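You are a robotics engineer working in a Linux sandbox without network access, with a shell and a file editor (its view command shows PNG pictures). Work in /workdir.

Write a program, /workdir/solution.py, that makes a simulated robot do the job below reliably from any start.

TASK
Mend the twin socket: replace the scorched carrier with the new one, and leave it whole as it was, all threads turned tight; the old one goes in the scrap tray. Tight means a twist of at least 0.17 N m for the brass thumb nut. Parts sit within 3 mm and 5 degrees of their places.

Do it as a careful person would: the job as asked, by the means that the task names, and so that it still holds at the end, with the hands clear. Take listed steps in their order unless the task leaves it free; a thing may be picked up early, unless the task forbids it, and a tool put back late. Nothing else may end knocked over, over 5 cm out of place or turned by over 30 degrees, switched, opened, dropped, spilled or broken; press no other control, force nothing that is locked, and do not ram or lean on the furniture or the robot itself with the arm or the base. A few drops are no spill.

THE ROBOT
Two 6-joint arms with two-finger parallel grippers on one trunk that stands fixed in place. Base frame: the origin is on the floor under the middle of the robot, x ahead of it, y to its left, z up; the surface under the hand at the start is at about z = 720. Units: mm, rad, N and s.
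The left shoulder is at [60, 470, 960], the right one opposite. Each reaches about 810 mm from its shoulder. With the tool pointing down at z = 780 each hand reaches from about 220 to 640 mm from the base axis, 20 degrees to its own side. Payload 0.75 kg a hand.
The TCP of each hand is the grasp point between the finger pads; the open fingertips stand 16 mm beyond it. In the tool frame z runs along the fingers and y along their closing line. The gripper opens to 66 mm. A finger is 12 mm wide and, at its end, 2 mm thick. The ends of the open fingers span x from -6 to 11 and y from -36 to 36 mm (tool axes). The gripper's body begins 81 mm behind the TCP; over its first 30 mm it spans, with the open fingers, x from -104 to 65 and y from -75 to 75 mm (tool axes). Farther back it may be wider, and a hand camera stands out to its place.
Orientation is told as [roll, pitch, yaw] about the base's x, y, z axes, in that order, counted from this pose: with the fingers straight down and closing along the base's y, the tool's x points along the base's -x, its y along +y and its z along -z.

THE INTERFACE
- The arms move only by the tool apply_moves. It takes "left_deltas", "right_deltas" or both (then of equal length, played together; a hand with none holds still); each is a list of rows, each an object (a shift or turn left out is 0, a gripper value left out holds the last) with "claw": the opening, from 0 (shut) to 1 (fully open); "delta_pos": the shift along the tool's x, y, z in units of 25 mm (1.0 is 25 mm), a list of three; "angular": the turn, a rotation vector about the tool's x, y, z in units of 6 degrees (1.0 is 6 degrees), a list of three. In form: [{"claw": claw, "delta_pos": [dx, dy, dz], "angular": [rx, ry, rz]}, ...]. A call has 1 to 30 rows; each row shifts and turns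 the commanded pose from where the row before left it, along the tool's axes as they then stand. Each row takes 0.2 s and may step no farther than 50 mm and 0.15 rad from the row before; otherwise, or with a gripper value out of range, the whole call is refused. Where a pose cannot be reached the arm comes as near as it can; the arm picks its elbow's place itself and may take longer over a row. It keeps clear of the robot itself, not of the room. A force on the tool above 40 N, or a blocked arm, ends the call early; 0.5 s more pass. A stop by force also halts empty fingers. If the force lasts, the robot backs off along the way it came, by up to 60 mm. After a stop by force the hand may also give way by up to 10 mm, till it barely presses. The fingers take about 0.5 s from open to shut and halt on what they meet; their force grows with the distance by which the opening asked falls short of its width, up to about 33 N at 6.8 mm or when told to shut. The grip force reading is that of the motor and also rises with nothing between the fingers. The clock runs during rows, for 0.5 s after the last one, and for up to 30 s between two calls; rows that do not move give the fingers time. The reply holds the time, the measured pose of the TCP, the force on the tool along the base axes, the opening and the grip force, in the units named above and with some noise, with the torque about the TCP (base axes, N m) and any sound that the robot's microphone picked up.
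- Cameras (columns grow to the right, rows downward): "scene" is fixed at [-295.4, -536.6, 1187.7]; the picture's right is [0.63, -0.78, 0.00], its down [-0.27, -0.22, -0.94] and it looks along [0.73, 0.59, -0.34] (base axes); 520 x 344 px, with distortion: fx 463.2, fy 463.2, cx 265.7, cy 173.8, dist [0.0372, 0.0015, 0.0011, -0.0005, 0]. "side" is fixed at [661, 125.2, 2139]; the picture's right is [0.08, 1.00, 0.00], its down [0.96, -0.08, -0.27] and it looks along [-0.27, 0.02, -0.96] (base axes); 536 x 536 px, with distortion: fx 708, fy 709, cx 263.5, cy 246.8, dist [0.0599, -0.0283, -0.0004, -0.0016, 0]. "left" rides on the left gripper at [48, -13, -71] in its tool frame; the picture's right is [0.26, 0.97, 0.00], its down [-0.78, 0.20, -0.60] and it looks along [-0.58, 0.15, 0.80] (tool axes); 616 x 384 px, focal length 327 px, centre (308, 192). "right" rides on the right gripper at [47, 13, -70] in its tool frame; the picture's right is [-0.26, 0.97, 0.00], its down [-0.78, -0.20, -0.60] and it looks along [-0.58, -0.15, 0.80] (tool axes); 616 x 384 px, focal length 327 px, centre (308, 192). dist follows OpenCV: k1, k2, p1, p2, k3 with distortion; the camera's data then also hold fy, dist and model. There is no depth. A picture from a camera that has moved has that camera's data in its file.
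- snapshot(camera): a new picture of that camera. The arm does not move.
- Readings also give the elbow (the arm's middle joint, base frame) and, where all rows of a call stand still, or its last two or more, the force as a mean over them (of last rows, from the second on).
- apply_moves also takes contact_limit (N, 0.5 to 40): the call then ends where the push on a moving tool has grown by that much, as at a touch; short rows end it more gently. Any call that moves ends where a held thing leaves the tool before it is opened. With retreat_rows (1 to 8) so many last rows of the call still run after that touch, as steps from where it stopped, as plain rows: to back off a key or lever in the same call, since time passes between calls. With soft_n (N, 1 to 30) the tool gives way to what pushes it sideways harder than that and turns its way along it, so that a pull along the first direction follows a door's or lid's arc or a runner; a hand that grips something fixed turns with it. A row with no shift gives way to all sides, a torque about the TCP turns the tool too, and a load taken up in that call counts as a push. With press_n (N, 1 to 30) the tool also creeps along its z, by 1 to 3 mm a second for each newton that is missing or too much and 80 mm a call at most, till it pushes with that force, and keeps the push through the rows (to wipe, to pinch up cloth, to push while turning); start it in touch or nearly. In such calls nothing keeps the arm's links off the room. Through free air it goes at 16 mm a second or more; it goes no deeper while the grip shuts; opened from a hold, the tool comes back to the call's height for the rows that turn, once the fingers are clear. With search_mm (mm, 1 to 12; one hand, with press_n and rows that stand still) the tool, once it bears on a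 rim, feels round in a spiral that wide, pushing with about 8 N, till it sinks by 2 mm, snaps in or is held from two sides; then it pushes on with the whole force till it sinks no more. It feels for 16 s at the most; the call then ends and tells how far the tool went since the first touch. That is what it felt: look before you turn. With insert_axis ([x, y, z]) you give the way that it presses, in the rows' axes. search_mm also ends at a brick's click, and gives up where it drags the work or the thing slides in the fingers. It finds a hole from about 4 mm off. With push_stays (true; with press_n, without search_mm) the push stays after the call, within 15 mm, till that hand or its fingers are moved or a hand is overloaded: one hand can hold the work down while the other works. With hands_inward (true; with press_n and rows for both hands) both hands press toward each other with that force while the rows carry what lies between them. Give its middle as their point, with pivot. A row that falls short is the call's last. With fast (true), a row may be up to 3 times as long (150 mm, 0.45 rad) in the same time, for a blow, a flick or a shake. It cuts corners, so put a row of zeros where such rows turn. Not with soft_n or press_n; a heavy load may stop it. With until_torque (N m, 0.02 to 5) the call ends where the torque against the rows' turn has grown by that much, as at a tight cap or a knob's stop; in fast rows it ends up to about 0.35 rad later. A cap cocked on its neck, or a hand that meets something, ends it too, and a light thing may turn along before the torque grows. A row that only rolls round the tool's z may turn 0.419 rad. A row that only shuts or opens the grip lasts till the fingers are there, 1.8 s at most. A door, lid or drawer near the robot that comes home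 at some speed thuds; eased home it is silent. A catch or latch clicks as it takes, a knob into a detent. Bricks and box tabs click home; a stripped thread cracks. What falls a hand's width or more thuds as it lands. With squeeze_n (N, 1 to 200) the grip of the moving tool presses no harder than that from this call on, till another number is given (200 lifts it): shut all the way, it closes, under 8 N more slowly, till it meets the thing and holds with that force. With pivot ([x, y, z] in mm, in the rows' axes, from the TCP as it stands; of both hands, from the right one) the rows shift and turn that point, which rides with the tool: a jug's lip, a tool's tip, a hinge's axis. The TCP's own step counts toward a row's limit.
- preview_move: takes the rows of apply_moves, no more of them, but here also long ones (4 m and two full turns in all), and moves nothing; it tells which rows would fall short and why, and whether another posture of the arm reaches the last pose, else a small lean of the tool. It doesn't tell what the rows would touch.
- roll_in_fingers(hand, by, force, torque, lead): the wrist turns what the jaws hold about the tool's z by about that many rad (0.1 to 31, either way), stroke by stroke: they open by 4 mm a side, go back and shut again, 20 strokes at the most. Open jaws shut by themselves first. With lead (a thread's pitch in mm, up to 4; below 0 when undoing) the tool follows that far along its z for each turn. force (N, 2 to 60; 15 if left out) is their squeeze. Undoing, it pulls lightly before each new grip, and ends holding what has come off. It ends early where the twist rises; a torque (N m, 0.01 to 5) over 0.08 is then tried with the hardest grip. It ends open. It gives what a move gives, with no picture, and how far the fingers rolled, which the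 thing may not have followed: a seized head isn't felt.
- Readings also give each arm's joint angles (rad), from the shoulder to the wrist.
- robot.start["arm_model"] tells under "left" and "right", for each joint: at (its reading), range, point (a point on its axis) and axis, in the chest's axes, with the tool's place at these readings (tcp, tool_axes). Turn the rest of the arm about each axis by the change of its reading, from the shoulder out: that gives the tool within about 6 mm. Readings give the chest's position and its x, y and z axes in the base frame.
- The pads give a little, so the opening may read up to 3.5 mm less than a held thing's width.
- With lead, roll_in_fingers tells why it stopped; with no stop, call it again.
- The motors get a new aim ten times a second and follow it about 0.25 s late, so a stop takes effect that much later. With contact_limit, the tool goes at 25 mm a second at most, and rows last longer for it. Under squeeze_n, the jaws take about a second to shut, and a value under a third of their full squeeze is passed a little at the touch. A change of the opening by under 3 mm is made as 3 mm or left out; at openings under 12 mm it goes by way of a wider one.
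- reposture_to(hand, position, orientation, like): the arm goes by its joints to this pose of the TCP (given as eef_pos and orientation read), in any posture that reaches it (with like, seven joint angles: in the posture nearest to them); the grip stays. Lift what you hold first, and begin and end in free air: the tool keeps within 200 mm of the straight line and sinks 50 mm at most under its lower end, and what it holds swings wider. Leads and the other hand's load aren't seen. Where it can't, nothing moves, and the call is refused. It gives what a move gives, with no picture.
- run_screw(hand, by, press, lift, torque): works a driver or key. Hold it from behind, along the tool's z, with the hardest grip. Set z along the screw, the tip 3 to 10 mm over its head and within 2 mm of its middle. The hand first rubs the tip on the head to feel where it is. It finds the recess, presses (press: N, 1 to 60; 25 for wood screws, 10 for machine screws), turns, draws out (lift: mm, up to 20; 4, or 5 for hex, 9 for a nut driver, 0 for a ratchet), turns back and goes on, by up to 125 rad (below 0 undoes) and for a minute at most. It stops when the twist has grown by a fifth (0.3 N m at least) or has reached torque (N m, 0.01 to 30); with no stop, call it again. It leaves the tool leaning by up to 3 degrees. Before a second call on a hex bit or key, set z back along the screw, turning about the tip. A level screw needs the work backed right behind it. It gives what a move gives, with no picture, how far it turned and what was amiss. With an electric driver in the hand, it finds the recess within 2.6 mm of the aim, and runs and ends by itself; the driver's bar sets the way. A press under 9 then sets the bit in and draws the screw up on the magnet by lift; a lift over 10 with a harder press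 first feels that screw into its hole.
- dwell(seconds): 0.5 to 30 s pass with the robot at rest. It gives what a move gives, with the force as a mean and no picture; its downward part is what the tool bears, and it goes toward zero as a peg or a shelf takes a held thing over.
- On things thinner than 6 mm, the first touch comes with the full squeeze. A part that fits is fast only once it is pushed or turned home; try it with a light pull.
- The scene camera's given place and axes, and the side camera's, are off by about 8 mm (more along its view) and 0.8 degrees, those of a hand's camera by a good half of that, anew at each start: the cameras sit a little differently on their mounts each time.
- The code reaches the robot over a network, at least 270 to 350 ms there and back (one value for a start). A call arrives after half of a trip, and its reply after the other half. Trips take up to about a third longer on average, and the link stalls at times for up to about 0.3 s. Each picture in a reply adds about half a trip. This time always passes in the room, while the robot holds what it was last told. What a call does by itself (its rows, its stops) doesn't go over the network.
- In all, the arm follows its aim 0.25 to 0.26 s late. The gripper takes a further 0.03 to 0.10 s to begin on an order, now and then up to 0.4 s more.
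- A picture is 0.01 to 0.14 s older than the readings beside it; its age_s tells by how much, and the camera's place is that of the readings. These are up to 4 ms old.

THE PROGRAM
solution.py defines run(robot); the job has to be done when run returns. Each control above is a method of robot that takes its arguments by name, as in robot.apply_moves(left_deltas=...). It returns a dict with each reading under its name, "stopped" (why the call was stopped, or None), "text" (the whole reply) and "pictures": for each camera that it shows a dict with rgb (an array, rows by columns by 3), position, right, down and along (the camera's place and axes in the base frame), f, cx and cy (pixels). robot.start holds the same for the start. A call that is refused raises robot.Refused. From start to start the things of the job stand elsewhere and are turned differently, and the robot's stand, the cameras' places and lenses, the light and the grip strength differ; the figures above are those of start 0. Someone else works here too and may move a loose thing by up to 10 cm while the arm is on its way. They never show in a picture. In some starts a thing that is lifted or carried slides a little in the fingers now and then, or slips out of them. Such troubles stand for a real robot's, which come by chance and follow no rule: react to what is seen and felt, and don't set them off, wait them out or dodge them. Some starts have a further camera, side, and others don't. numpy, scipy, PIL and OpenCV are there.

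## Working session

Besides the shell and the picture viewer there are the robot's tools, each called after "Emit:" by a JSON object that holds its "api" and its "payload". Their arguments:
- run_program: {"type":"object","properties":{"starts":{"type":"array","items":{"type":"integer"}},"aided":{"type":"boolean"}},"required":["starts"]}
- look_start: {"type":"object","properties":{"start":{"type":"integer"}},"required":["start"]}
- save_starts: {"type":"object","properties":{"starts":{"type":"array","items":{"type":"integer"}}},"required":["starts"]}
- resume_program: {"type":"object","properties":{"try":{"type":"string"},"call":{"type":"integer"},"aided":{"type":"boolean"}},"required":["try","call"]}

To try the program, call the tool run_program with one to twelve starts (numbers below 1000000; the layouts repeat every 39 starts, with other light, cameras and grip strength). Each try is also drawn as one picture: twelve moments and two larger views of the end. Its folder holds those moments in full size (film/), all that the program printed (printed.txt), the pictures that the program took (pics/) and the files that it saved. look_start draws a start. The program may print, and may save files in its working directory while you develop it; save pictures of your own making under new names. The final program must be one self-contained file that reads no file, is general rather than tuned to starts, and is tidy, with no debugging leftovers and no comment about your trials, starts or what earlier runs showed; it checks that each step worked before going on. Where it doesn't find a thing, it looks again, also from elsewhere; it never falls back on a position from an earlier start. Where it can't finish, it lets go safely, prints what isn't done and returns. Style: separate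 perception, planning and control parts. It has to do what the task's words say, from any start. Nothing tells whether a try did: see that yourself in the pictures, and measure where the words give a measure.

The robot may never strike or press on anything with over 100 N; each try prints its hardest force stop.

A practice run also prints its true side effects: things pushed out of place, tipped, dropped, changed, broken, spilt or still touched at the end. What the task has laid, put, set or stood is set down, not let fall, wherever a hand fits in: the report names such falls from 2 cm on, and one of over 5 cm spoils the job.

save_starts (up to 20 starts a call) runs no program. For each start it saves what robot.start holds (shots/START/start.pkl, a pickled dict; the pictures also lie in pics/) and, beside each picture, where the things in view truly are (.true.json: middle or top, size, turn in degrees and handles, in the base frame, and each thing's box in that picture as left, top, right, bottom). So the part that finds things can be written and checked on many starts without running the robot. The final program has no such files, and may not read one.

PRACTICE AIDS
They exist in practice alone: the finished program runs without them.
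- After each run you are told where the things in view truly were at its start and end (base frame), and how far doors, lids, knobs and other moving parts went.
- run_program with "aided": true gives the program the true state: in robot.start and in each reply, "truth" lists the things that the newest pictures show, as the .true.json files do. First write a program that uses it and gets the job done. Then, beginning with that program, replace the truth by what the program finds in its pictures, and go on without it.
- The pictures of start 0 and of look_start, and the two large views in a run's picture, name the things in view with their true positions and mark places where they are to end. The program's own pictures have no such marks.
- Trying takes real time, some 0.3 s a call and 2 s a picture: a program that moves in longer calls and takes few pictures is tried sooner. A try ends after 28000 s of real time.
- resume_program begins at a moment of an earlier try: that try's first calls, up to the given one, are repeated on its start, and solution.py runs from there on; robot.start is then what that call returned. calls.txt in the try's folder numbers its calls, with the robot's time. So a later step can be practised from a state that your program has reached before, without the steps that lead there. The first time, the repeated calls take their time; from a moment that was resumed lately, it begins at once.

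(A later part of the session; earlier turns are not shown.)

```bash
cd /workdir; cat src/p3_planning.py
```

```text
# ======================================================================================
# Planning
# ======================================================================================

LONGEST_REACH, NUT_REACH = 594., 582.
OUT_OF_REACH = 1e3

# The robot keeps these balls on its hands (centre and radius) off the edge of its stand (x and z).
HAND_BALLS = np.array([(8, 39, -44, 32), (8, -39, -44, 32), (0, 42, -88, 43), (0, -42, -88, 43), (-86, 0, -113, 36), (48, 0, -84, 24)])
STAND_EDGE = np.array([170., 829.])

# Points on the gripper's body and on its camera.
HAND_BODY = np.array(list(itertools.product((-104, -62, -20, 22, 65), (-75, -38, 0, 38, 75), (-81,))) + [(48, 0, -52), (70, 0, -66)])


def rolled(T, angle):
    """The tool pose T after the last joint has turned on by the angle."""
    return T @ level((0, 0, 0), -angle)


def at_height(T, height):
    return shifted(T, UP * (height - T[2, 3]))


class Kinematics:
    """The six moving joints of an arm, in terms of the poses that the robot reads."""
    JOINTS = [0, 1, 3, 4, 5, 6]

    def __init__(self, start, side):
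        model, chest = start['arm_model'][side], pose(start['chest position'], nearest_turn(np.array(start['chest axes']).T))
        self.zero = np.array(model['at'])[self.JOINTS]
        self.points = apply(chest, model['point'])[self.JOINTS]
        self.axes = unit(np.array(model['axis']) @ chest[:3, :3].T)[self.JOINTS]
        self.tool = chest @ pose(model['tcp'], nearest_turn(np.array(model['tool_axes']).T))
        self.shoulder, elbow, wrist = self.points[[1, 2, 4]]
        self.length, self.hand_length = norm(elbow - self.shoulder) + norm(wrist - elbow), norm(self.tool[:3, 3] - wrist)

    def forward(self, joints):
        """The tool's pose, and how it follows each joint."""
        T, points, axes = np.eye(4), [], []
        for point, axis, angle in zip(self.points, self.axes, joints - self.zero):
            points.append(apply(T, point))
            axes.append(T[:3, :3] @ axis)
            R = turn(axis * angle)
            T = T @ pose(point - R @ point, R)
        T = T @ self.tool
        return T, np.c_[np.cross(axes, T[:3, 3] - points), axes].T

    def solve(self, T, joints):
        """The joint angles for the pose T that are next to the given ones."""
        weights = np.repeat([1., 200.], 3)
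        for _ in range(50):
            reached, J = self.forward(joints)
            miss, J = gap(reached, T) * weights, J * weights[:, None]
            if np.abs(miss).max() < 1e-3:
                break
            step = np.linalg.solve(J.T @ J + np.eye(6), J.T @ miss)
            joints = joints + step / max(1, np.abs(step).max() / .3)
        return joints

    def wrist(self, T):
        """The way from the shoulder to the wrist."""
        return T[..., :3, 3] - self.hand_length * T[..., :3, 2] - self.shoulder

    def reach(self, joints):
        """How far out the wrist is."""
        return norm(self.wrist(self.forward(joints)[0])[:2])

    def posture(self, T):
        """The wrist's distance from the shoulder, its bend and the hand's roll, for one pose or many."""
        wrist, fingers, closing = self.wrist(T), T[..., :3, 2], T[..., :3, 1]
        slope = np.arccos(np.minimum(norm(wrist) / self.length, 1)) - np.arcsin(unit(wrist)[..., 2])
        forearm = unit(wrist * [1, 1, 0]) * np.cos(slope)[..., None] - UP * np.sin(slope)[..., None]
        hinge = np.cross(forearm, fingers)
        bend = np.arctan2((hinge * unit(np.cross(UP, wrist))).sum(-1), (forearm * fingers).sum(-1))
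        return norm(wrist), bend, np.arctan2((np.cross(closing, hinge) * fingers).sum(-1), (hinge * closing).sum(-1))

    def within_reach(self, T):
        wrist = self.wrist(T)
        return shifted(T, -unit(wrist) * max(0, norm(wrist) - LONGEST_REACH - 5))

    def path(self, A, B, step):
        """Poses along the straight way from A to B that keep the hand's roll within its range."""
        first, last = self.posture(A)[2], self.posture(B)[2]
        way = gap(rolled(A, -first), rolled(B, -last))
        count = int(np.ceil(max(norm(way[:3]) / step, norm(way[3:]) / .09, abs(last - first) / .11, 1)))
        shares = np.arange(1, count + 1) / count
        if count > 1:
            shares = np.r_[.35 / count, shares[:-1], 1 - .3 / count, 1]
        return [self.within_reach(rolled(stepped(rolled(A, -first), way * share), first + (last - first) * share))
                for share in shares]


def grasps(part):
    """The tool's possible poses in the part's frame, and what their leans cost."""
    poses, costs = [], []
    for yaw, lean in itertools.product(part.turns, part.leans):
        R = turn(UP * yaw) @ FINGERS_DOWN @ turn(Y * lean)
        grasp = pose(-R[:, 2] * (FINGERTIP - 6), R)
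        poses.append(shifted(grasp, UP * (part.tip_height - apply(grasp, FINGER_PIECES[0])[:, 2].min())))
        costs.append((lean / part.easy_lean) ** 2 * (1 if lean > 0 else 3))
    return np.array(poses), np.array(costs)


def tips_up(part, hold):
    """Whether a fallen part comes nearer to upright when a hand that has this hold on it leans over the other way."""
    return hold[2, 2] > -.87 and (part.attitude == 2 or (part.attitude == 1 and hold[0, 2] < 0))


def hold_on_table(part):
    """The tool's pose in the frame of the part that it holds, with no more lean than the table leaves room for."""
    holds = [pose(rotation=turn(Y * angle)) @ inverse(part.local) for angle in np.radians(sorted(range(-40, 41, 2), key=abs))]
    return next((hold for hold in holds if apply(hold, HAND_BODY)[:, 2].min() > 8), holds[0])


def hand_points(opening):
    finger = np.vstack(FINGER_PIECES + [[(12, 13, -10), (-11, 13, -10)]]) + Y * opening / 2
    return np.vstack([HAND_BODY, finger, finger * [1, -1, 1]])


class Planner:
    """Chooses arms, grasps, places to put things down, and heights to travel at.

    An option is a cost, an arm and a grasp. clutter and unsure tell where the table is taken and where it may
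    end; relief is the height that the body of a hand must keep above.
    """

    def __init__(self, scene, arms):
        self.scene, self.arms = scene, arms
        self.clutter, self.unsure, self.relief = np.zeros((3, *TableMap.POINTS.shape[:2]), np.float32)
        self.distance = {arm: norm(TableMap.POINTS - arm.kinematics.shoulder[:2]) for arm in arms}
        self.range = np.minimum(*self.distance.values()) < 660

    def map_table(self, views):
        """Notes what is bare table: the seen, plain stretch between the things of the job. What stands beyond may be tall."""
        table, standing = TableMap(views, TABLE + 3), self.scene.standing()
        corners = np.vstack([part.corners(part.T)[:, :2] for part in standing])
        front, x = corners[:, 0].min(), TableMap.POINTS[..., 0]
        hull = cv2.convexHull(np.stack(TableMap.cells(np.r_[corners, corners * [0, 1] + [front, 0]])[::-1], -1))
        beyond = TableMap.distances(cv2.fillConvexPoly(np.zeros(x.shape, np.uint8), hull, 1))
        strange = (cv2.blur(table.kinds[..., STRANGE], (3, 3)) > .5) & (x > front - 15)
        foreign = strange & (beyond > 15) & (TableMap.distances(table.kinds[..., GREENISH] > .5) > 9)
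        foreign &= ~np.any([TableMap.covered(part, part.T, 45) for part in standing], axis=0)
        tall = cv2.blur(np.float32(foreign), (9, 9)) > .3
        self.clutter = np.float32(strange | (x < max(front - 15, STAND_EDGE[0] + 30)))
        self.unsure = np.float32(.3 * ~table.seen + np.minimum(beyond / 90, 2))
        self.relief = TABLE + 20 * (TableMap.distances(strange) < 20) + 300 * (TableMap.distances(tall) < 50)

    def avoid(self, part, T):
        self.clutter[TableMap.covered(part, T, 5)] = 1

    def strain(self, arm, tools, part, apart=()):
        """What it costs to have the tool at each of these poses, working on the part among the others."""
        read = arm.eye.as_read(tools)
        distance, bend, roll = arm.kinematics.posture(read)
        points, balls = (local @ np.swapaxes(T[..., :3, :3], -1, -2) + T[..., None, :3, 3]
                         for local, T in ((hand_points(part.opening), tools), (HAND_BALLS[:, :3], read)))
        room = (norm(np.maximum(balls[..., ::2] - STAND_EDGE, 0)) - HAND_BALLS[:, 3]).min(-1)
        cost = sum(np.maximum(excess, 0) ** 2 for excess in ((distance - 520) / 30, (.7 - bend) / .2, (15 - room) / 4)) + .05 * roll ** 2
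        barred = (distance > LONGEST_REACH - 5) | (bend < .15) | (bend > 2.1) | (np.abs(roll) > 2.8) | (room < 0)
        if self.scene.block not in apart:
            body = points[..., :len(HAND_BODY), :]
            cost = cost + 30 * (body[..., 2] < self.relief[TableMap.cells(body)]).any(-1)
        for other in self.scene.standing():
            if other not in apart:
                local = np.abs(apply(inverse(other.T), points))
                cost = cost + 30 * (local < [other.size[0] / 2 + 8, other.size[1] / 2 + 8, other.height + 8]).all(-1).any(-1)
        return cost + OUT_OF_REACH * barred

    def options(self, part, onto=None, goals=()):
        """The options for holding a part, each with its cost for setting the part at the best of the goals."""
        poses, costs = grasps(part)
        options = []
        for arm in self.arms:
            strain = 0 if onto is None else self.strain(arm, np.array(goals)[:, None] @ poses, part, [part.root, onto.root]).min(0)
            options += [(cost, arm, grasp) for cost, grasp in zip(costs + strain, poses)]
        return sorted(options, key=lambda option: option[0])

    def grasp(self, part, options=None):
        """The best of the options when the cost of taking the part from where it is now is added."""
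        priced = []
        for (cost, arm, grasp), skew in itertools.product(options or self.options(part), part.skews if part.parent is None else [0.]):
            grasp = level((0, 0, 0), skew) @ grasp
            cost += 10 * abs(skew) + 5 * sum(np.allclose(grasp, failed) for failed in part.failed_grasps)
            priced.append((cost + self.strain(arm, part.T @ grasp, part, [part.root]), arm, grasp))
        return min(priced, key=lambda option: option[0])

    def seat(self, arm, part, onto, seats):
        """Of equal seats for a held part, the one that suits the arm best."""
        tools = onto.T @ np.array(seats) @ inverse(part.local)
        return seats[self.strain(arm, tools, part, [onto.root]).argmin()]

    def free_places(self, part, preference):
        """The places on the table that suit a part best, and their costs; preference is an added cost for each cell."""
        taken = self.clutter.copy()
        for other in self.scene.standing():
            taken[TableMap.covered(other, other.T, 12)] = 1
        places, costs = [], []
        for turned in np.radians(np.arange(-180, 180, 30)):
            yaw, cost = yaw_of(part.T) + turned, preference + .1 * turned ** 2
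            for grid, margin, weight in ((taken, 7, 1500), (taken, 18, 60), (taken, 40, 15), (self.unsure, 12, 50)):
                size = np.array(part.size[:2]) + 2 * margin + [0, 8]
                stamp = TableMap.stamp(size, yaw, norm(size) / 2)
                cost = cost + weight * cv2.filter2D(grid, -1, stamp / stamp.sum(), borderType=cv2.BORDER_REPLICATE)
            cost, points = cost[::4, ::4].ravel(), TableMap.POINTS[::4, ::4].reshape(-1, 2)
            for cell in np.argsort(cost)[:400]:
                places.append(level(np.r_[points[cell], TABLE], yaw))
                costs.append(cost[cell])
        return np.array(places), np.array(costs)

    def parking(self, arm, part, onward=(), worth=OUT_OF_REACH):
        """A free place for a held part. It may cost so much more if one of the onward options can take the part from there.

        Without any, the stretch that both arms reach is rather kept free for what has to change hands.
        """
        def stretch(arm):
            return np.maximum((self.distance[arm] - 580) / 25, 0) ** 2

        onward = [option for option in onward if option[0] < min(onward[0][0] + 15, OUT_OF_REACH)]
        preference = stretch(arm) + norm(TableMap.POINTS - part.T[:2, 3]) / 250 + ((TableMap.POINTS[..., 0] - 340) / 70) ** 2
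        if onward:
            preference += np.min([stretch(taker) for taker in {option[1] for option in onward}], axis=0).clip(0, worth)
        else:
            preference += np.clip((620 + part.size[0] / 2 - np.maximum(*self.distance.values())) / 10, 0, 3 + part.size[0] / 20)
        places, costs = self.free_places(part, preference)
        strain = self.strain(arm, places @ hold_on_table(part), part)
        if strain.min() >= OUT_OF_REACH:
            raise DeadEnd(f'there is no place to put the {part.name} down')
        places, costs = places[strain < OUT_OF_REACH], (costs + strain)[strain < OUT_OF_REACH]
        if onward:
            later = np.min([cost + self.strain(taker, places @ grasp, part) for cost, taker, grasp in onward], axis=0)
            costs += (later - onward[0][0]).clip(0, worth)
        return places[costs.argmin()]

    def travel_height(self, arm, goal):
        """The tool's lowest height that takes the hand and its load over all on the way."""
        here, load = arm.T, arm.held
        way = here[:3, 3] + np.linspace(0, 1, 30)[:, None] * (goal[:3, 3] - here[:3, 3])
        radius, below = 55., FINGERTIP + 12
        if load is not None:
            radius = max(radius, norm(np.array(load.size[:2])) / 2 + 15)
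            below = max(here[2, 3] - load.corners(load.T)[:, 2].min(), FINGERTIP)
        body = 15 - min((HAND_BODY @ T[2, :3]).min() for T in (here, goal))
        height = TABLE + 15 + max(below, body)
        for other in self.scene.standing():
            outside = np.abs(apply(inverse(other.T), way)[:, :2]) - np.array(other.size[:2]) / 2
            for within, depth in ((radius, below), (170, body)):
                if norm(np.maximum(outside, 0)).min() < within:
                    height = max(height, other.T[2, 3] + other.height + depth)
        return height + 10

    def nut_arm(self, nut, shift=np.zeros(3)):
        """The arm that is nearest to a nut's stud, and its wrist's distance when it works there."""
        tool = shifted(self.scene.block.T @ nut.seat @ pose(UP * 45, FINGERS_DOWN), shift)
        return min(((arm, norm(arm.kinematics.wrist(arm.eye.as_read(tool)))) for arm in self.arms), key=lambda pair: pair[1])

    def socket_cost(self, shift):
        """What it costs to work on the socket once it has been slid by so much."""
        scene = self.scene
        short = max(self.nut_arm(nut, shift)[1] for nut in scene.nuts) - (NUT_REACH - 10)
        worst = max(self.options(part, scene.block, [shifted(part.T, shift)])[0][0]
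                    for part in [scene.cover, scene.old] + scene.bars if part.root is scene.block)
        return 10 * max(short, 0) + 5 * worst

    def socket_shift(self):
        """The slide, if any is called for, that best brings all of the socket within reach."""
        block = self.scene.block
        if self.socket_cost(np.zeros(3)) < 100:
            return np.zeros(3)
        taken = self.clutter + self.unsure >= 1
        for other in self.scene.standing():
            taken |= TableMap.covered(other, other.T, 10)
        taken &= ~TableMap.covered(block, block.T, 22)

        def cost(shift):
            return norm(shift) + self.socket_cost(shift) + .3 * taken[TableMap.covered(block, shifted(block.T, shift), 5)].sum()
        return min((turn(UP * yaw) @ X * length for yaw in np.radians(range(0, 360, 20)) for length in range(10, 130, 8)), key=cost)

    def close_viewpoint(self, part):
        """An arm, and a tool pose from which its camera sees a part on the table closely and from the side."""
        choices = []
        for arm, yaw in itertools.product(self.arms, (*part.turns, np.pi / 2, -np.pi / 2)):
            goal = on_table(part.T) @ level((0, 0, 0), yaw) @ pose((-35, 0, part.T[2, 3] - TABLE + 65), FINGERS_DOWN)
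            choices.append((self.strain(arm, goal, part) + 8 * (yaw not in part.turns), arm, goal))
        cost, arm, goal = min(choices, key=lambda choice: choice[0])
        return arm, goal if cost < 30 else self.viewpoint(arm, part.T[:3, 3], 860)

    @staticmethod
    def viewpoint(arm, point, height):
        """A tool pose at that height from which the camera looks at the point."""
        way = (point - arm.kinematics.shoulder) * [1, 1, 0]
        position = arm.kinematics.shoulder * [1, 1, 0] + unit(way) * np.clip(norm(way) - 45, 170, 500) + UP * height
        return level(position, np.arctan2(way[1], way[0])) @ pose(rotation=FINGERS_DOWN)
```

```bash
cd /workdir; cat src/p4_control.py
```

```text
# ======================================================================================
# Control
# ======================================================================================

FULL_OPENING = 66.
HARDEST_GRIP = 200.
JOINT_JERK = np.array([.8, 1.2, 1., 2.5, 2.5, 2.5]) * 1e-3


class Link:
    """The robot and its latest readings."""

    def __init__(self, robot):
        self.robot, self.readings = robot, robot.start

    def call(self, control, **arguments):
        try:
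            reply = getattr(self.robot, control)(**arguments)
        except self.robot.Refused as refusal:
            raise Trouble(f'a call was refused: {refusal}')
        if 'time_s' in reply:
            self.readings = reply
        return reply


class JointLag:
    """How far each joint's command must lead it to move it back (first row) or forth (second row).

    Friction holds a joint still between the two. The shoulder's lag grows with the arm's reach.
    """
    BASE = np.array([[-1.8, -2, -13, -3, -3, -2.5], [1.8, 7, .5, 3, 3, 2.5]]) * 1e-3
    PER_MM = np.array([[0, -88, 0, 0, 0, 0], [0, -24, 0, 0, 0, 0]]) * 1e-6
    GAIN = np.array([.1, .4, .3, .05, .15, 0])

    def __init__(self):
        self.learned = np.zeros((2, 6))

    def band(self, reach):
        """The middle and the half width of the band."""
        back, forth = self.BASE + self.PER_MM * reach + self.learned
        return (back + forth) / 2, np.maximum((forth - back) / 2, .0015)

    def learn(self, reach, ways, moved, lag):
        """Only a joint that has come some way shows its lag."""
        middle, half = self.band(reach)
        surplus = np.clip(lag - middle - ways * half, -.012, .012)
        self.learned += np.array([ways < 0, ways > 0]) * (moved * ways > .012) * self.GAIN * surplus


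class Arm:
    """Moves one arm. Goals are true poses; the eye turns them into the poses that the robot reads."""

    def __init__(self, link, side):
        self.link, self.side = link, side
        self.kinematics, self.lag = Kinematics(link.readings, side), JointLag()
        self.eye = Eye(link.readings['pictures'][side], self.read, self.width)
        self.command, self.staleness = self.read, np.inf
        self.held, self.gripping = None, False

    def reading(self, name):
        return self.link.readings[f'{self.side}_{name}']

    @property
    def read(self):
        return pose(self.reading('eef_pos'), Rotation.from_euler('xyz', self.reading('orientation')).as_matrix() @ FINGERS_DOWN)

    @property
    def T(self):
        return self.eye.true(self.read)

    @property
    def width(self):
        return self.reading('gripper_width')

    @property
    def twist(self):
        """The torque against a clockwise turn of the hand."""
        return self.reading('moment')[2]

    @property
    def joints(self):
        return self.kinematics.solve(self.read, np.array(self.reading('joint angles'))[Kinematics.JOINTS])

    @property
    def at_ease(self):
        """The command that holds the hand where it is, without pushing."""
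        joints = self.joints
        return self.kinematics.forward(joints + self.lag.band(self.kinematics.reach(joints))[0])[0]

    def look(self):
        return self.eye.view(self.link.call('snapshot', camera=self.side)['pictures'][self.side], self.width)

    def grip(self, opening, squeeze=HARDEST_GRIP):
        self.link.call('apply_moves', **{f'{self.side}_deltas': [{'claw': opening / FULL_OPENING}]}, squeeze_n=squeeze)
        self.gripping = opening == 0

    def renew_command(self, stale=0):
        """Commands outright the pose that the hand is in, for the sum of the steps strays a little with each call."""
        if self.staleness >= stale:
            command, self.staleness = self.at_ease, 0
            orientation = Rotation.from_matrix(command[:3, :3] @ FINGERS_DOWN).as_euler('xyz')
            try:
                self.link.call('reposture_to', hand=self.side, position=command[:3, 3].tolist(),
                               orientation=orientation.tolist(), like=self.reading('joint angles'))
                self.command = command
            except Trouble:
                self.send([command])

    def send(self, commands, **options):
        """Plays commanded poses; tells whether they were ended by a stop that the options ask for."""
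        rows = []
        for command in commands:
            step = offset(self.command, command)
            most = .41 if norm(step[:5]) < 1e-6 else .145
            count = int(np.ceil(max(norm(step[:3]) / 45, norm(step[3:]) / most, 1e-9)))
            for left in range(count, 0, -1):
                part = np.round(offset(self.command, command) / left, 9)
                rows.append({'delta_pos': (part[:3] / 25).tolist(), 'angular': (part[3:] / np.radians(6)).tolist()})
                self.command = nudged(self.command, part)
                self.staleness += norm(part[:3]) / 50
        for first in range(0, len(rows), 30):
            self.staleness += 1
            stopped = self.link.call('apply_moves', **{f'{self.side}_deltas': rows[first:first + 30]}, **options)['stopped']
            if stopped:
                self.command = self.read
                self.renew_command()
                if not options:
                    raise Trouble(stopped)
                return True
        return False

    def drive(self, commands):
        """Plays commanded joint angles."""
        self.send([self.kinematics.forward(joints)[0] for joints in commands])

    def follow(self, postures, free=True):
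        """Goes through joint postures, leading each joint by its lag; free is whether the hand touches nothing."""
        before = self.joints
        ways, last, commands = np.zeros(6), before.copy(), []
        for joints in postures:
            moves = np.abs(joints - last) > .002
            ways[moves], last[moves] = np.sign(joints - last)[moves], joints[moves]
            middle, half = self.lag.band(self.kinematics.reach(joints))
            commands.append(joints + middle + half * ways)
        self.drive(commands + commands[-1:])
        if free:
            after = self.joints
            self.lag.learn(self.kinematics.reach(after), ways, after - before, commands[-1] - after)

    def line(self, goal, step=25., free=True):
        self.renew_command(stale=9)
        postures = [self.joints]
        for T in self.kinematics.path(self.read, self.eye.as_read(goal), step):
            postures.append(self.kinematics.solve(T, postures[-1]))
        self.follow(postures[1:], free)

    def settle(self, goal, across=.7, upward=1.5, tilt=.02, yaw=.012, tries=5):
        """Works off what is left of the way to the goal, moving as few joints as will do."""
        weights, extra = 1 / np.array([across, across, upward, tilt, tilt, yaw]), np.zeros((2, 6))
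        for _ in range(tries):
            self.renew_command(stale=4)
            miss, joints = gap(self.read, self.eye.as_read(goal)) * weights, self.joints
            if max(norm(miss[:2]), np.abs(miss[2:]).max()) < 1:
                return
            J, options = self.kinematics.forward(joints)[1] * weights[:, None], []
            for use in list(itertools.product((0, 1), repeat=6))[1:]:
                step = np.linalg.lstsq(J * use, miss, rcond=1e-9)[0] * use
                options.append((np.sum((J @ step - miss) ** 2) + np.sum((J * use * JOINT_JERK) ** 2), step))
            step = min(options, key=lambda option: option[0])[1]
            step *= min(1, .03 / np.abs(step).max())
            middle, half = self.lag.band(self.kinematics.reach(joints))
            sides = np.array([step < 0, step > 0])
            self.drive([joints + step + middle + np.sign(step) * half + (extra * sides).sum(0)] * 3 + [joints + step + middle])
            extra += sides * .6 * np.clip(joints + step - self.joints, -.004, .004)

    def goto(self, goal, **tolerances):
        if norm(gap(self.T, goal) * [1, 1, 1, 100, 100, 100]) > 4:
            self.line(goal, 12.)
        self.settle(goal, **tolerances)

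    def swung(self, T, by):
        """The joint angles after the shoulder alone has lifted the hand from the pose T."""
        joints = self.kinematics.solve(self.eye.as_read(T), self.joints)
        return joints + np.eye(6)[1] * by / self.kinematics.forward(joints)[1][2, 1]

    def poised(self, goal, height):
        """The pose from which a dip of that height ends at the goal."""
        return self.eye.true(self.kinematics.forward(self.swung(goal, height))[0])

    def dip(self, by):
        """Goes down by the shoulder alone, on an arc that no other joint's lag disturbs."""
        self.follow([self.swung(self.T, -way) for way in np.arange(1, 5) * by / 4], free=False)

    def stir(self, centre, inner, outer, push=4.):
        """Bears lightly on what holds the hand up and moves it round the centre in a widening spiral."""
        joints = self.swung(at_height(centre, self.T[2, 3]), -push)
        middle, half = self.lag.band(self.kinematics.reach(joints))
        pushing, levers = joints + middle + half * [0, 1, .6, 0, 0, 0], norm(self.kinematics.forward(joints)[1][:2].T)
        commands = []
        for row, radius in enumerate(np.linspace(inner, outer, 20)):
            angle = row * 2 * np.pi / 6.5
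            sideways, outward = (radius / levers[[0, 4]] + half[[0, 4]]) * [np.cos(angle), np.sin(angle)]
            commands.append(pushing + [sideways, 0, 0, 0, outward, sideways + .018 * np.sin(1.6 * angle)])
        self.drive(commands + [pushing])

    def rise(self, by, step=8., free=True):
        goal = shifted(self.T, UP * by)
        self.line(goal, step, free)
        if goal[2, 3] - self.T[2, 3] > 4:
            self.line(goal, step)

    def travel(self, goal, height):
        """Goes to the goal, crossing over at that height or more."""
        if height > self.T[2, 3] + 3:
            self.rise(height - self.T[2, 3], 20.)
        self.line(at_height(goal, max(goal[2, 3], height)), 30.)
        if height > goal[2, 3] + 3:
            self.line(goal, 15.)

    def lower(self, goal, beyond, step=4.):
        """Goes down to a little beyond the goal unless something holds the hand up; returns its height over the goal."""
        aim = left = self.T[2, 3] - goal[2, 3]
        while aim > -beyond:
            aim = max(aim - step, -beyond)
            self.line(shifted(goal, UP * aim), 3., free=False)
            before, left = left, self.T[2, 3] - goal[2, 3]
            if left - aim > 2.5 and before - left < step / 2:
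                break
        return left

    def roll(self, to, step=.4, **options):
        """Turns the last joint alone."""
        angle = to - self.kinematics.posture(self.command)[2]
        count = max(1, int(np.ceil(abs(angle) / step)))
        return self.send([rolled(self.command, angle * (index + 1) / count) for index in range(count)], **options)
```

```bash
cd /workdir; sed -n 1,300p src/p5_job.py
```

```text
# ======================================================================================
# The job
# ======================================================================================

STROKE = 1.5 * np.pi
THREAD_LENGTH, PITCH = 6., 1.
RISE = PITCH * STROKE / (2 * np.pi)
SEATED_TWIST, FINAL_TWIST = .15, .38  # the wrist's reading includes up to 0.12 N m of its own friction
NUT_STIFFNESS = 1.5  # N m for each rad, at the most
NUDGES = [(0, 0), (0, 0), (0, 1), (0, -1), (1.2, 0), (-1.2, 0)]


def between_jaws(local):
    """A part's pose in the tool frame once the jaws have centred it."""
    up, across = unit(local[:3, 2] * [1, 0, 1]), Y * (1 if local[1, 1] >= 0 else -1)
    return pose(local[:3, 3] * [1, 0, 1], np.c_[np.cross(across, up), across, up])


class Handler:
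    """Finds, takes and places parts."""

    def __init__(self, robot):
        self.link = Link(robot)
        self.arms = [Arm(self.link, side) for side in ('left', 'right')]
        self.scene = Scene([arm.eye for arm in self.arms])
        self.planner = Planner(self.scene, self.arms)
        self.working = None

    # ---- moving about

    def withdraw(self, arm):
        rest = pose((280, .9 * arm.kinematics.shoulder[1], 1000), FINGERS_DOWN)
        arm.travel(rest, self.planner.travel_height(arm, rest))

    def go(self, arm, goal):
        if self.working not in (None, arm):
            self.withdraw(self.working)
        self.working = arm
        arm.travel(goal, self.planner.travel_height(arm, goal))

    # ---- looking

    def view_from(self, arm, goal):
        self.go(arm, goal)
        view, load = arm.look(), arm.held
        if load is not None:
            corners = load.corners(load.local)
            view.mask(apply(arm.eye.mount, np.r_[corners, corners + load.local[:3, 2] * load.height]))
        return view

    def sweep(self, missing, dropped=False):
        """Looks over the whole table, from new places each round, till the parts are found; returns the views."""
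        views = []
        for middle, yaw in ((20, 0), (-60, .5), (100, -.5)):
            for arm, x in itertools.product(self.arms, (160, 260, 360, 450)):
                place = level((x, middle + .53 * arm.kinematics.shoulder[1], 1060), yaw)
                views.append(self.view_from(arm, place @ pose(rotation=FINGERS_DOWN)))
            missing = [part for part in missing if not self.scene.search(views, part, self.planner.range, dropped)]
            if not missing:
                return views
        raise DeadEnd(f'the {missing[0].name} was not found')

    def survey(self):
        """Finds the socket, the tray and the new carrier, and maps the table around them."""
        scene = self.scene
        for arm in sorted(self.arms, key=lambda arm: abs(arm.T[1, 3])):
            self.withdraw(arm)
        views = self.sweep([scene.block, scene.tray, scene.new])
        for arm in self.arms[::-1]:
            views.append(self.view_from(arm, self.planner.viewpoint(arm, scene.block.T[:3, 3], 950)))
            scene.track(views[-1], scene.block) or scene.search(views[-1:], scene.block, self.planner.range)
        self.planner.map_table(views)

    def find(self, arm, part, dropped=False):
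        """Looks round the place where a part was last, ever wider, till it shows."""
        views, place = [], part.T[:3, 3]
        near = norm(TableMap.POINTS - place[:2]) < 140
        for height, shifts in ((930, [(0, 0)]), (980, [(-80, 0), (30, 80), (30, -80)]), (1050, [(-120, 130), (-120, -130), (60, 0)])):
            views += [self.view_from(arm, self.planner.viewpoint(arm, place + np.r_[shift, 0], height)) for shift in shifts]
            if self.scene.search(views, part, near, dropped or part.attitude is not None):
                break
        else:
            self.sweep([part], dropped=True)
        if isinstance(part, SmallPart):
            self.inspect(part)

    def inspect(self, part):
        """Takes a close look at which way up a small part lies."""
        arm, goal = self.planner.close_viewpoint(part)
        self.scene.identify(self.view_from(arm, goal), part)

    def observe(self, arm, part):
        """Takes a picture and corrects the poses of the hand's load, the part and what the part rides on."""
        view, root, before = arm.look(), part.root, part.root.T
        if arm.held is not None:
            self.check_load(arm, view)
        if not self.scene.track(view, root):
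            self.find(arm, root)
            raise Trouble(f'the {root.name} was not where it had been')
        if norm(gap(before, root.T) * [1, 1, 1, 0, 0, 100]) > 30:
            raise Trouble(f'the {root.name} has moved')
        return view

    def check_grip(self, arm):
        """Notices an empty hand, and finds what it has lost."""
        part = arm.held
        if part is not None and arm.width < part.size[1] - 4:
            arm.held = None
            self.scene.lay(part, on_table(part.T), spread(30, 1, 1, 30))
            arm.grip(FULL_OPENING)
            self.find(arm, part, dropped=True)
            raise Trouble(f'the {part.name} has slipped out')

    def check_load(self, arm, view):
        """Measures how the held part sits in the fingers."""
        self.check_grip(arm)
        part = arm.held
        part.local = between_jaws(part.local)
        if len(self.scene.family(part)) > 1 or part.shows_well:
            if not self.scene.measure(view, part, spread((2, .6), 2, (1, 3), 1)):
                self.scene.measure(view, part, spread((6, .6), 5, (1, 12), 1))

    # ---- taking

    def reach_for(self, arm, part, grasp):
        """Brings the open fingers round a part."""
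        above = UP * (part.size[2] - part.tip_height + 5)
        self.go(arm, shifted(part.T @ grasp, above + UP * 30))
        arm.grip(part.opening)
        self.observe(arm, part)
        arm.goto(shifted(part.T @ grasp, above), across=1.5)
        self.observe(arm, part)
        arm.goto(shifted(part.T @ grasp, above), across=.7)
        if arm.lower(part.T @ grasp, beyond=0, step=8.) > 4:
            arm.rise(15)
            raise Trouble(f'the fingers did not get round the {part.name}')
        arm.settle(part.T @ grasp, across=.7, upward=.8)

    def shut_on(self, arm, part, squeeze):
        arm.grip(0, squeeze)
        if abs(arm.width - part.size[1] + 1) > 3.5:
            arm.grip(part.opening)
            raise Trouble(f'the fingers did not shut on the {part.name}')

    def lift(self, arm, part):
        """Grips the part that the fingers are round, and draws it straight out of its seat."""
        self.shut_on(arm, part, part.squeeze)
        height = 12 if part.parent is None else part.depth + 8
        if part.parent is not None:
            self.scene.loosen(part.root, spread(1.5, 0, 0, 1))
        part.local, part.parent, arm.held = between_jaws(inverse(arm.T) @ part.T), arm, part
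        arm.rise(height, step=3., free=False)
        self.check_load(arm, arm.look())

    def take(self, part, arm, grasp):
        part.failed_grasps.append(grasp)
        self.reach_for(arm, part, grasp)
        self.lift(arm, part)
        part.failed_grasps.clear()

    def require_reach(self, arm, goal):
        """A load that has slid in the fingers may put the hand's goal out of reach."""
        if self.planner.strain(arm, goal, arm.held) >= OUT_OF_REACH:
            raise Trouble(f'the {arm.held.name} has shifted in the fingers')

    def holder(self, part):
        return next((arm for arm in self.arms if arm.held is part), None)

    # ---- placing

    def let_go(self, arm):
        part = arm.held
        arm.renew_command()
        arm.grip(min(part.size[1] + 15, part.opening))
        arm.held = None
        arm.rise(part.size[2] - part.tip_height + 15, step=5.)

    def set_down(self, arm, place, leeway=6.):
        """Lowers the held part onto a level surface; tells whether that was as low as expected."""
        goal = place @ hold_on_table(arm.held)
        self.require_reach(arm, goal)
        arm.goto(shifted(goal, UP * (leeway + 2)), across=2.5, upward=2.5, yaw=.05)
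        return arm.lower(goal, beyond=12) < leeway

    def park(self, part, onward=(), worth=OUT_OF_REACH):
        """Puts a part on a free place of the table, from where it can go on by one of those options."""
        arm = self.holder(part)
        if arm is None:
            cost, arm, grasp = self.planner.grasp(part)
            if cost >= OUT_OF_REACH and part.parent is self.scene.old:
                return self.park(part.parent)
            if cost >= OUT_OF_REACH:
                raise DeadEnd(f'the {part.name} is out of reach')
            self.take(part, arm, grasp)
        place = self.planner.parking(arm, part, onward, worth)
        self.go(arm, shifted(place @ hold_on_table(part), UP * 20))
        self.check_load(arm, arm.look())
        if not self.set_down(arm, place):
            self.planner.avoid(part, place)
            raise Trouble(f'something is in the way of the {part.name}')
        self.scene.lay(part, on_table(part.T), spread(2, .2, .3, 2))
        self.let_go(arm)
        if part.attitude is None:
            self.observe(arm, part)

    def stand_up(self, part):
        """Turns a fallen part back up, a quarter turn at a time, by a grip that leans one way and is set down leaning the other."""
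        def tipping():
            return [option for option in self.planner.options(part) if tips_up(part, option[2])]

        for attempt in range(8):
            if part.attitude == 0 and self.holder(part) is None:
                part.lie(None)
                self.inspect(part)
            if part.attitude is None:
                return
            if self.holder(part) is None:
                cost, arm, grasp = self.planner.grasp(part, tipping())
                if cost < 20 + 10 * attempt:
                    self.take(part, arm, grasp)
            if self.holder(part) and tips_up(part, inverse(part.local)):
                part.local = part.local @ level((0, 0, 0), np.pi * (part.local[2, 0] > 0))
                part.lie(part.attitude - 1)
            self.park(part, tipping(), 40)
        raise DeadEnd(f'the {part.name} cannot be stood up')

    def fetch(self, part, onto, seats):
        """Gets a part into a hand that can bring it to one of the seats, by way of the table if need be."""
        self.stand_up(part)
        goals = [onto.T @ seat for seat in seats]
        for attempt in range(4):
            options = self.planner.options(part, onto, goals)
            if options[0][0] >= OUT_OF_REACH:
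                break
            if self.holder(part) is None:
                cost, arm, grasp = self.planner.grasp(part, options)
                if cost < min(OUT_OF_REACH, options[0][0] + self.planner.grasp(part)[0] + 10 * 3 ** attempt):
                    self.take(part, arm, grasp)
            arm = self.holder(part)
            if arm and part.held_well and self.planner.strain(arm, np.array(goals) @ inverse(part.local), part).min() < OUT_OF_REACH:
                return arm
            self.park(part, options)
        raise DeadEnd(f'no hand can bring the {part.name} to the {onto.name}')

    def look_past(self, arm, onto, seat):
        """Looks at a seat from beside it, where the load hides less."""
        part = arm.held
        aside = onto.T[:3, 1] * np.sign(onto.T[:3, 1] @ (arm.kinematics.shoulder - onto.T[:3, 3])) * part.aside
        self.go(arm, shifted(onto.T @ seat @ inverse(part.local), aside + UP * (part.depth + 12)))
        self.observe(arm, onto)
        arm.line(shifted(onto.T @ seat @ inverse(part.local), UP * (part.depth + 10)), 12.)

    def aim(self, arm, onto, seat):
        """Holds the load just over its seat, looking and correcting in turn; returns the tool's goal."""
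        part = arm.held
        for _ in range(0 if part is self.scene.cover else 3):
            view = self.observe(arm, onto)
            if onto.parent is not None:
                self.scene.measure(view, onto, spread(.6, .2, .2, 1))
            self.require_reach(arm, onto.T @ seat @ inverse(part.local))
            above = arm.poised(shifted(onto.T @ seat @ inverse(part.local), UP * part.depth), 3.5)
            if norm(gap(arm.T, above) * [1, 1, .3, 30, 30, 30]) < 2.5:
                break
            arm.goto(above, across=1.)
        return onto.T @ seat @ inverse(part.local)

    def pass_rim(self, arm, rim):
        """Works the load past a rim that may hold it up with the tool at that pose; tells whether it is past."""
        arm.goto(arm.poised(rim, 3.5), across=.5, yaw=.008)
        arm.dip(arm.T[2, 3] - rim[2, 3] + 4.5)
        caught = max(arm.T[2, 3], rim[2, 3] - .2)
        for radii in ((.6, 2.), (2., 3.4)):
            if arm.T[2, 3] > caught - 1.8:
                arm.stir(rim, *radii)
        return arm.T[2, 3] <= caught - 1.8

    def sink_home(self, arm, goal):
        """Lowers the load the rest of the way, stirring it if an end stays up; tells whether it is home."""
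        slack = arm.held.slack
        arm.lower(at_height(arm.T, goal[2, 3]), beyond=4)
        for radii in ((.6, 2.), (1.5, 3.)):
            if arm.T[2, 3] > goal[2, 3] + slack / 2:
                arm.stir(goal, *radii)
        return arm.T[2, 3] < goal[2, 3] + slack

    def insert(self, arm, onto, seats):
        """Sets the held part into its seat and lets go."""
        part = arm.held
        seat = self.planner.seat(arm, part, onto, seats)
        self.go(arm, shifted(onto.T @ seat @ inverse(part.local), UP * (part.depth + 15)))
        for nudge in NUDGES:
            if part.aside:
                self.look_past(arm, onto, seat)
            goal = self.aim(arm, onto, shifted(seat, np.r_[nudge, 0]))
            self.scene.loosen(onto.root, spread(1, 0, 0, .5))
            if all(self.pass_rim(arm, shifted(goal, UP * rim)) for rim in part.rims) and self.sink_home(arm, goal):
                part.parent, part.local = onto, seat
                self.let_go(arm)
                return seat
            arm.rise(goal[2, 3] + part.depth + 6 - arm.T[2, 3], step=4., free=False)
```

```bash
cd /workdir; sed -n 301,600p src/p5_job.py
```

```text
            if not part.held_well:
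                break
        raise Trouble(f'the {part.name} did not go in')

    def fit(self, part, onto, seats):
        """Brings a part into its seat, and checks that it sits there."""
        arm = self.fetch(part, onto, seats)
        seat = self.insert(arm, onto, seats)
        if not self.scene.measure(self.observe(arm, onto), part, spread(1.5, 3, 4, 2)):
            raise Trouble(f'the {part.name} does not show in its seat')
        miss = offset(seat, part.local)
        if norm(miss[:3]) > 2.5 or norm(miss[3:]) > max(.07, 3 / part.size[0]):
            raise Trouble(f'the {part.name} is not right in its seat')
        part.local = level(part.local[:3, 3] * [1, 1, 0] + seat[2, 3] * UP, yaw_of(part.local))


class Job(Handler):
    """The steps of the repair."""

    def __init__(self, robot):
        super().__init__(robot)
        self.pushed = np.zeros(6)

    def steps(self):
        scene = self.scene
        both_ways = [scene.old.seat, scene.old.seat @ level((0, 0, 0), np.pi)]
        return ([('find the parts', self.survey), ('bring the socket within reach', self.slide_near)]
                + [('take off a thumb nut', partial(self.unscrew, nut)) for nut in scene.nuts]
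                + [('take off the cover', partial(self.park, scene.cover)),
                   ('take out the scorched carrier', self.take_out),
                   ('seat the new carrier', partial(self.fit, scene.new, scene.block, both_ways))]
                + [('move a contact bar', partial(self.move_bar, bar)) for bar in scene.bars]
                + [('put the scorched carrier in the tray', self.scrap),
                   ('put the cover on', partial(self.fit, scene.cover, scene.block, [scene.cover.seat]))]
                + [('screw a thumb nut on', partial(self.screw_on, nut)) for nut in scene.nuts]
                + [('check that the first nut is still tight', partial(self.tighten, scene.nuts[0])),
                   ('slide the socket back', self.slide_back)])

    # ---- carriers and bars

    def take_out(self):
        """Puts the scorched carrier down, if possible where the hand that reaches the tray can take it."""
        old, tray = self.scene.old, self.scene.tray
        self.park(old, self.planner.options(old, tray, [tray.T @ seat for seat in tray.seats]), 6)

    def move_bar(self, bar):
        """The bar gets the same place in the socket as it had."""
        new = self.scene.new
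        self.fit(bar, new, [level((0, 0, 0), np.pi * (new.local[0, 0] < 0)) @ bar.seat])

    def scrap(self):
        old, tray = self.scene.old, self.scene.tray
        arm = self.fetch(old, tray, tray.seats)
        seat = self.planner.seat(arm, old, tray, tray.seats)
        self.go(arm, shifted(tray.T @ seat @ inverse(old.local), UP * 75))
        self.observe(arm, tray)
        arm.line(shifted(tray.T @ seat @ inverse(old.local), UP * 40))
        if not self.set_down(arm, tray.T @ seat, leeway=14.):
            raise Trouble('the scorched carrier did not get down into the tray')
        self.scene.lay(old, shifted(on_table(old.T), UP * TRAY_FLOOR), spread(3, 2, 2, 3))
        self.let_go(arm)
        arm.rise(50, step=20.)
        self.observe(arm, tray)
        if norm(gap(tray.T, old.T)[:2]) > 35:
            raise Trouble('the scorched carrier is not in the tray')
        old.local, old.parent = inverse(tray.T) @ old.T, tray

    # ---- the socket's place

    @contextmanager
    def pushing(self):
        """Adds up how far the hands have moved the socket, so that this can be undone."""
        before = self.scene.block.T
        try:
            yield
        finally:
            self.pushed += gap(before, self.scene.block.T)

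    def slide(self, handle, goal):
        """Slides the socket over the table to the goal, by one of its parts; tells whether a hand could do that."""
        block = self.scene.block
        cost, arm, grasp = self.planner.grasp(handle, self.planner.options(handle, block, [goal @ handle.local]))
        if cost >= OUT_OF_REACH or handle.parent is not block:
            return False
        self.reach_for(arm, handle, grasp)
        with self.pushing():
            self.shut_on(arm, handle, HARDEST_GRIP)
            held = inverse(arm.T) @ block.T
            try:
                arm.line(goal @ inverse(held), 4., free=False)
            finally:
                self.scene.lay(block, on_table(arm.T @ held), spread(5, .2, .2, 8))
            arm.renew_command()
            arm.grip(handle.opening)
            arm.rise(handle.size[2] + 10)
            self.observe(arm, block)
        return True

    def slide_near(self):
        """Slides the socket to where the hands can work on all of it, if it is not there."""
        block = self.scene.block
        for _ in range(3):
            goal = shifted(block.T, self.planner.socket_shift())
            if norm(gap(block.T, goal)) < 1:
                return
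            if not self.slide(self.scene.cover, goal):
                for nut in self.scene.nuts:
                    self.slide(nut, shifted(block.T, gap(block.T @ nut.seat, goal @ nut.seat)[:3]))

    def slide_back(self):
        """Slides the socket back to its place, or as far toward it as the hands reach."""
        way = -self.pushed * [1, 1, 0, 0, 0, 1]
        if norm(way[:2]) > 20 or abs(way[5]) > .25:
            if not any(self.slide(self.scene.cover, stepped(self.scene.block.T, share * way)) for share in (1, .7, .4)):
                raise DeadEnd('its place is out of reach')

    # ---- thumb nuts

    def nut_arm(self, nut):
        """The arm that turns this nut."""
        if self.planner.nut_arm(nut)[1] > NUT_REACH + 6:
            self.slide_near()
        arm, distance = self.planner.nut_arm(nut)
        if distance > LONGEST_REACH:
            raise DeadEnd('a thumb nut is out of reach')
        return arm

    def nut_height(self, arm, nut):
        """How far a nut on its stud stands above the cover."""
        with self.pushing():
            view = self.observe(arm, nut)
        if not self.scene.measure(view, nut, spread(.4, 3, .5, .1)):
            raise Trouble('a thumb nut does not show on its stud')
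        height = nut.local[2, 3] - nut.seat[2, 3]
        nut.local = shifted(nut.seat, UP * height)
        return height

    def straddle(self, arm, nut, roll):
        """Brings the fingers round a nut on its stud, with the last joint at roll."""
        grasp = pose(UP * (nut.tip_height + FINGERTIP), FINGERS_DOWN)
        self.reach_for(arm, nut, rolled(grasp, roll - arm.kinematics.posture(arm.eye.as_read(nut.T @ grasp))[2]))

    def grip_nut(self, arm, nut, roll):
        """Takes a fresh grip on the nut that the fingers are round."""
        arm.roll(roll)
        arm.settle(at_height(arm.T, nut.T[2, 3] + nut.tip_height + FINGERTIP), across=1., upward=1.)
        self.shut_on(arm, nut, HARDEST_GRIP)

    def stroke(self, arm, nut, way, **options):
        """Turns a nut up (way 1) or down (way -1) by one stroke; tells whether it came to a stop."""
        self.grip_nut(arm, nut, -way * STROKE / 2)
        stopped = arm.roll(way * STROKE / 2, **options)
        arm.grip(nut.opening)
        height = nut.local[2, 3] - nut.seat[2, 3] + way * RISE
        nut.local = shifted(nut.seat, UP * np.clip(height, 0, THREAD_LENGTH))
        return stopped

    def wrench(self, arm, nut, way):
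        """Turns a nut while pressing down, so that the socket does not turn along; tells whether it has come tight.

        Upward it only breaks the nut loose. Downward it goes in ever smaller steps as the twist rises.
        """
        roll, twists = -way * STROKE / 2, [0., 0.]
        self.grip_nut(arm, nut, roll)
        arm.renew_command()
        arm.dip(6)
        if way > 0:
            arm.roll(roll + 1.2, step=.08)
        while way < 0 and roll > -STROKE / 2 and np.mean(twists[-2:]) < FINAL_TWIST:
            roll -= np.clip((FINAL_TWIST + .03 - twists[-1]) / NUT_STIFFNESS, .03, .2)
            arm.roll(roll, step=.1)
            twists.append(arm.twist)
        arm.renew_command()
        arm.grip(nut.opening)
        self.scene.loosen(self.scene.block, spread(2, 0, 0, 3))
        return np.mean(twists[-2:]) >= FINAL_TWIST

    def unscrew(self, nut):
        if self.holder(nut) is None and nut.parent is not None:
            arm = self.nut_arm(nut)
            self.straddle(arm, nut, -STROKE / 2)
            for _ in range(5):
                height = self.nut_height(arm, nut)
                if height > THREAD_LENGTH - .6:
                    break
                if height < 1:
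                    self.wrench(arm, nut, 1)
                for _ in range(int(np.ceil((THREAD_LENGTH - height) / RISE))):
                    self.stroke(arm, nut, 1)
            else:
                raise Trouble('a thumb nut does not come up')
            self.stroke(arm, nut, 1)
            self.grip_nut(arm, nut, 0)
            self.lift(arm, nut)
        self.park(nut)

    def screw_on(self, nut):
        self.nut_arm(nut)
        if nut.parent is not self.scene.block:
            self.fit(nut, self.scene.block, [nut.seat @ level(UP * THREAD_LENGTH, yaw) for yaw in Nut.turns])
        self.tighten(nut)

    def tighten(self, nut):
        """Runs a nut down its thread, if it is not down yet, and turns it tight."""
        arm = self.nut_arm(nut)
        self.straddle(arm, nut, STROKE / 2)
        for _ in range(10):
            height = self.nut_height(arm, nut)
            free = 0 if nut.tight else min(int((height - .45) / RISE), 4)
            strokes = (self.stroke(arm, nut, -1, step=.4 if height - index * RISE > 2.5 else .2, until_torque=SEATED_TWIST)
                       for index in range(free))
            if (any(strokes) or free < 4) and self.wrench(arm, nut, -1):
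                nut.tight = self.nut_height(arm, nut) < 1.8
                if not nut.tight:
                    raise DeadEnd('a thumb nut has jammed above its seat')
                arm.rise(25)
                return
            nut.tight = False
        raise Trouble('a thumb nut does not come tight')

    # ---- running the steps

    def recover(self):
        """After a mishap, frees a hand that grips something fixed, and looks for what it may have lost."""
        arm = self.working
        if arm is not None and arm.held is None and arm.gripping:
            arm.renew_command()
            arm.grip(min(arm.width + 12, FULL_OPENING))
        elif arm is not None:
            self.check_grip(arm)

    def carry_out(self, step):
        for attempt in range(8):
            try:
                if attempt:
                    self.recover()
                return step()
            except Trouble as trouble:
                print(f'Trying again: {trouble}.')
        raise DeadEnd('it did not work after several tries')

    def clear_hand(self, arm):
        self.recover()
        if arm.held is not None:
            self.park(arm.held)
        self.withdraw(arm)

    def finish(self):
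        """Puts down whatever a hand still holds, and draws both hands back."""
        for arm in self.arms:
            with suppress(DeadEnd):
                self.carry_out(partial(self.clear_hand, arm))


def run(robot):
    job = Job(robot)
    steps = job.steps()
    for index, (name, step) in enumerate(steps):
        try:
            job.carry_out(step)
        except DeadEnd as reason:
            print(f'Cannot {name}: {reason}. Not done: ' + '; '.join(name for name, _ in steps[index:]))
            break
    job.finish()
```

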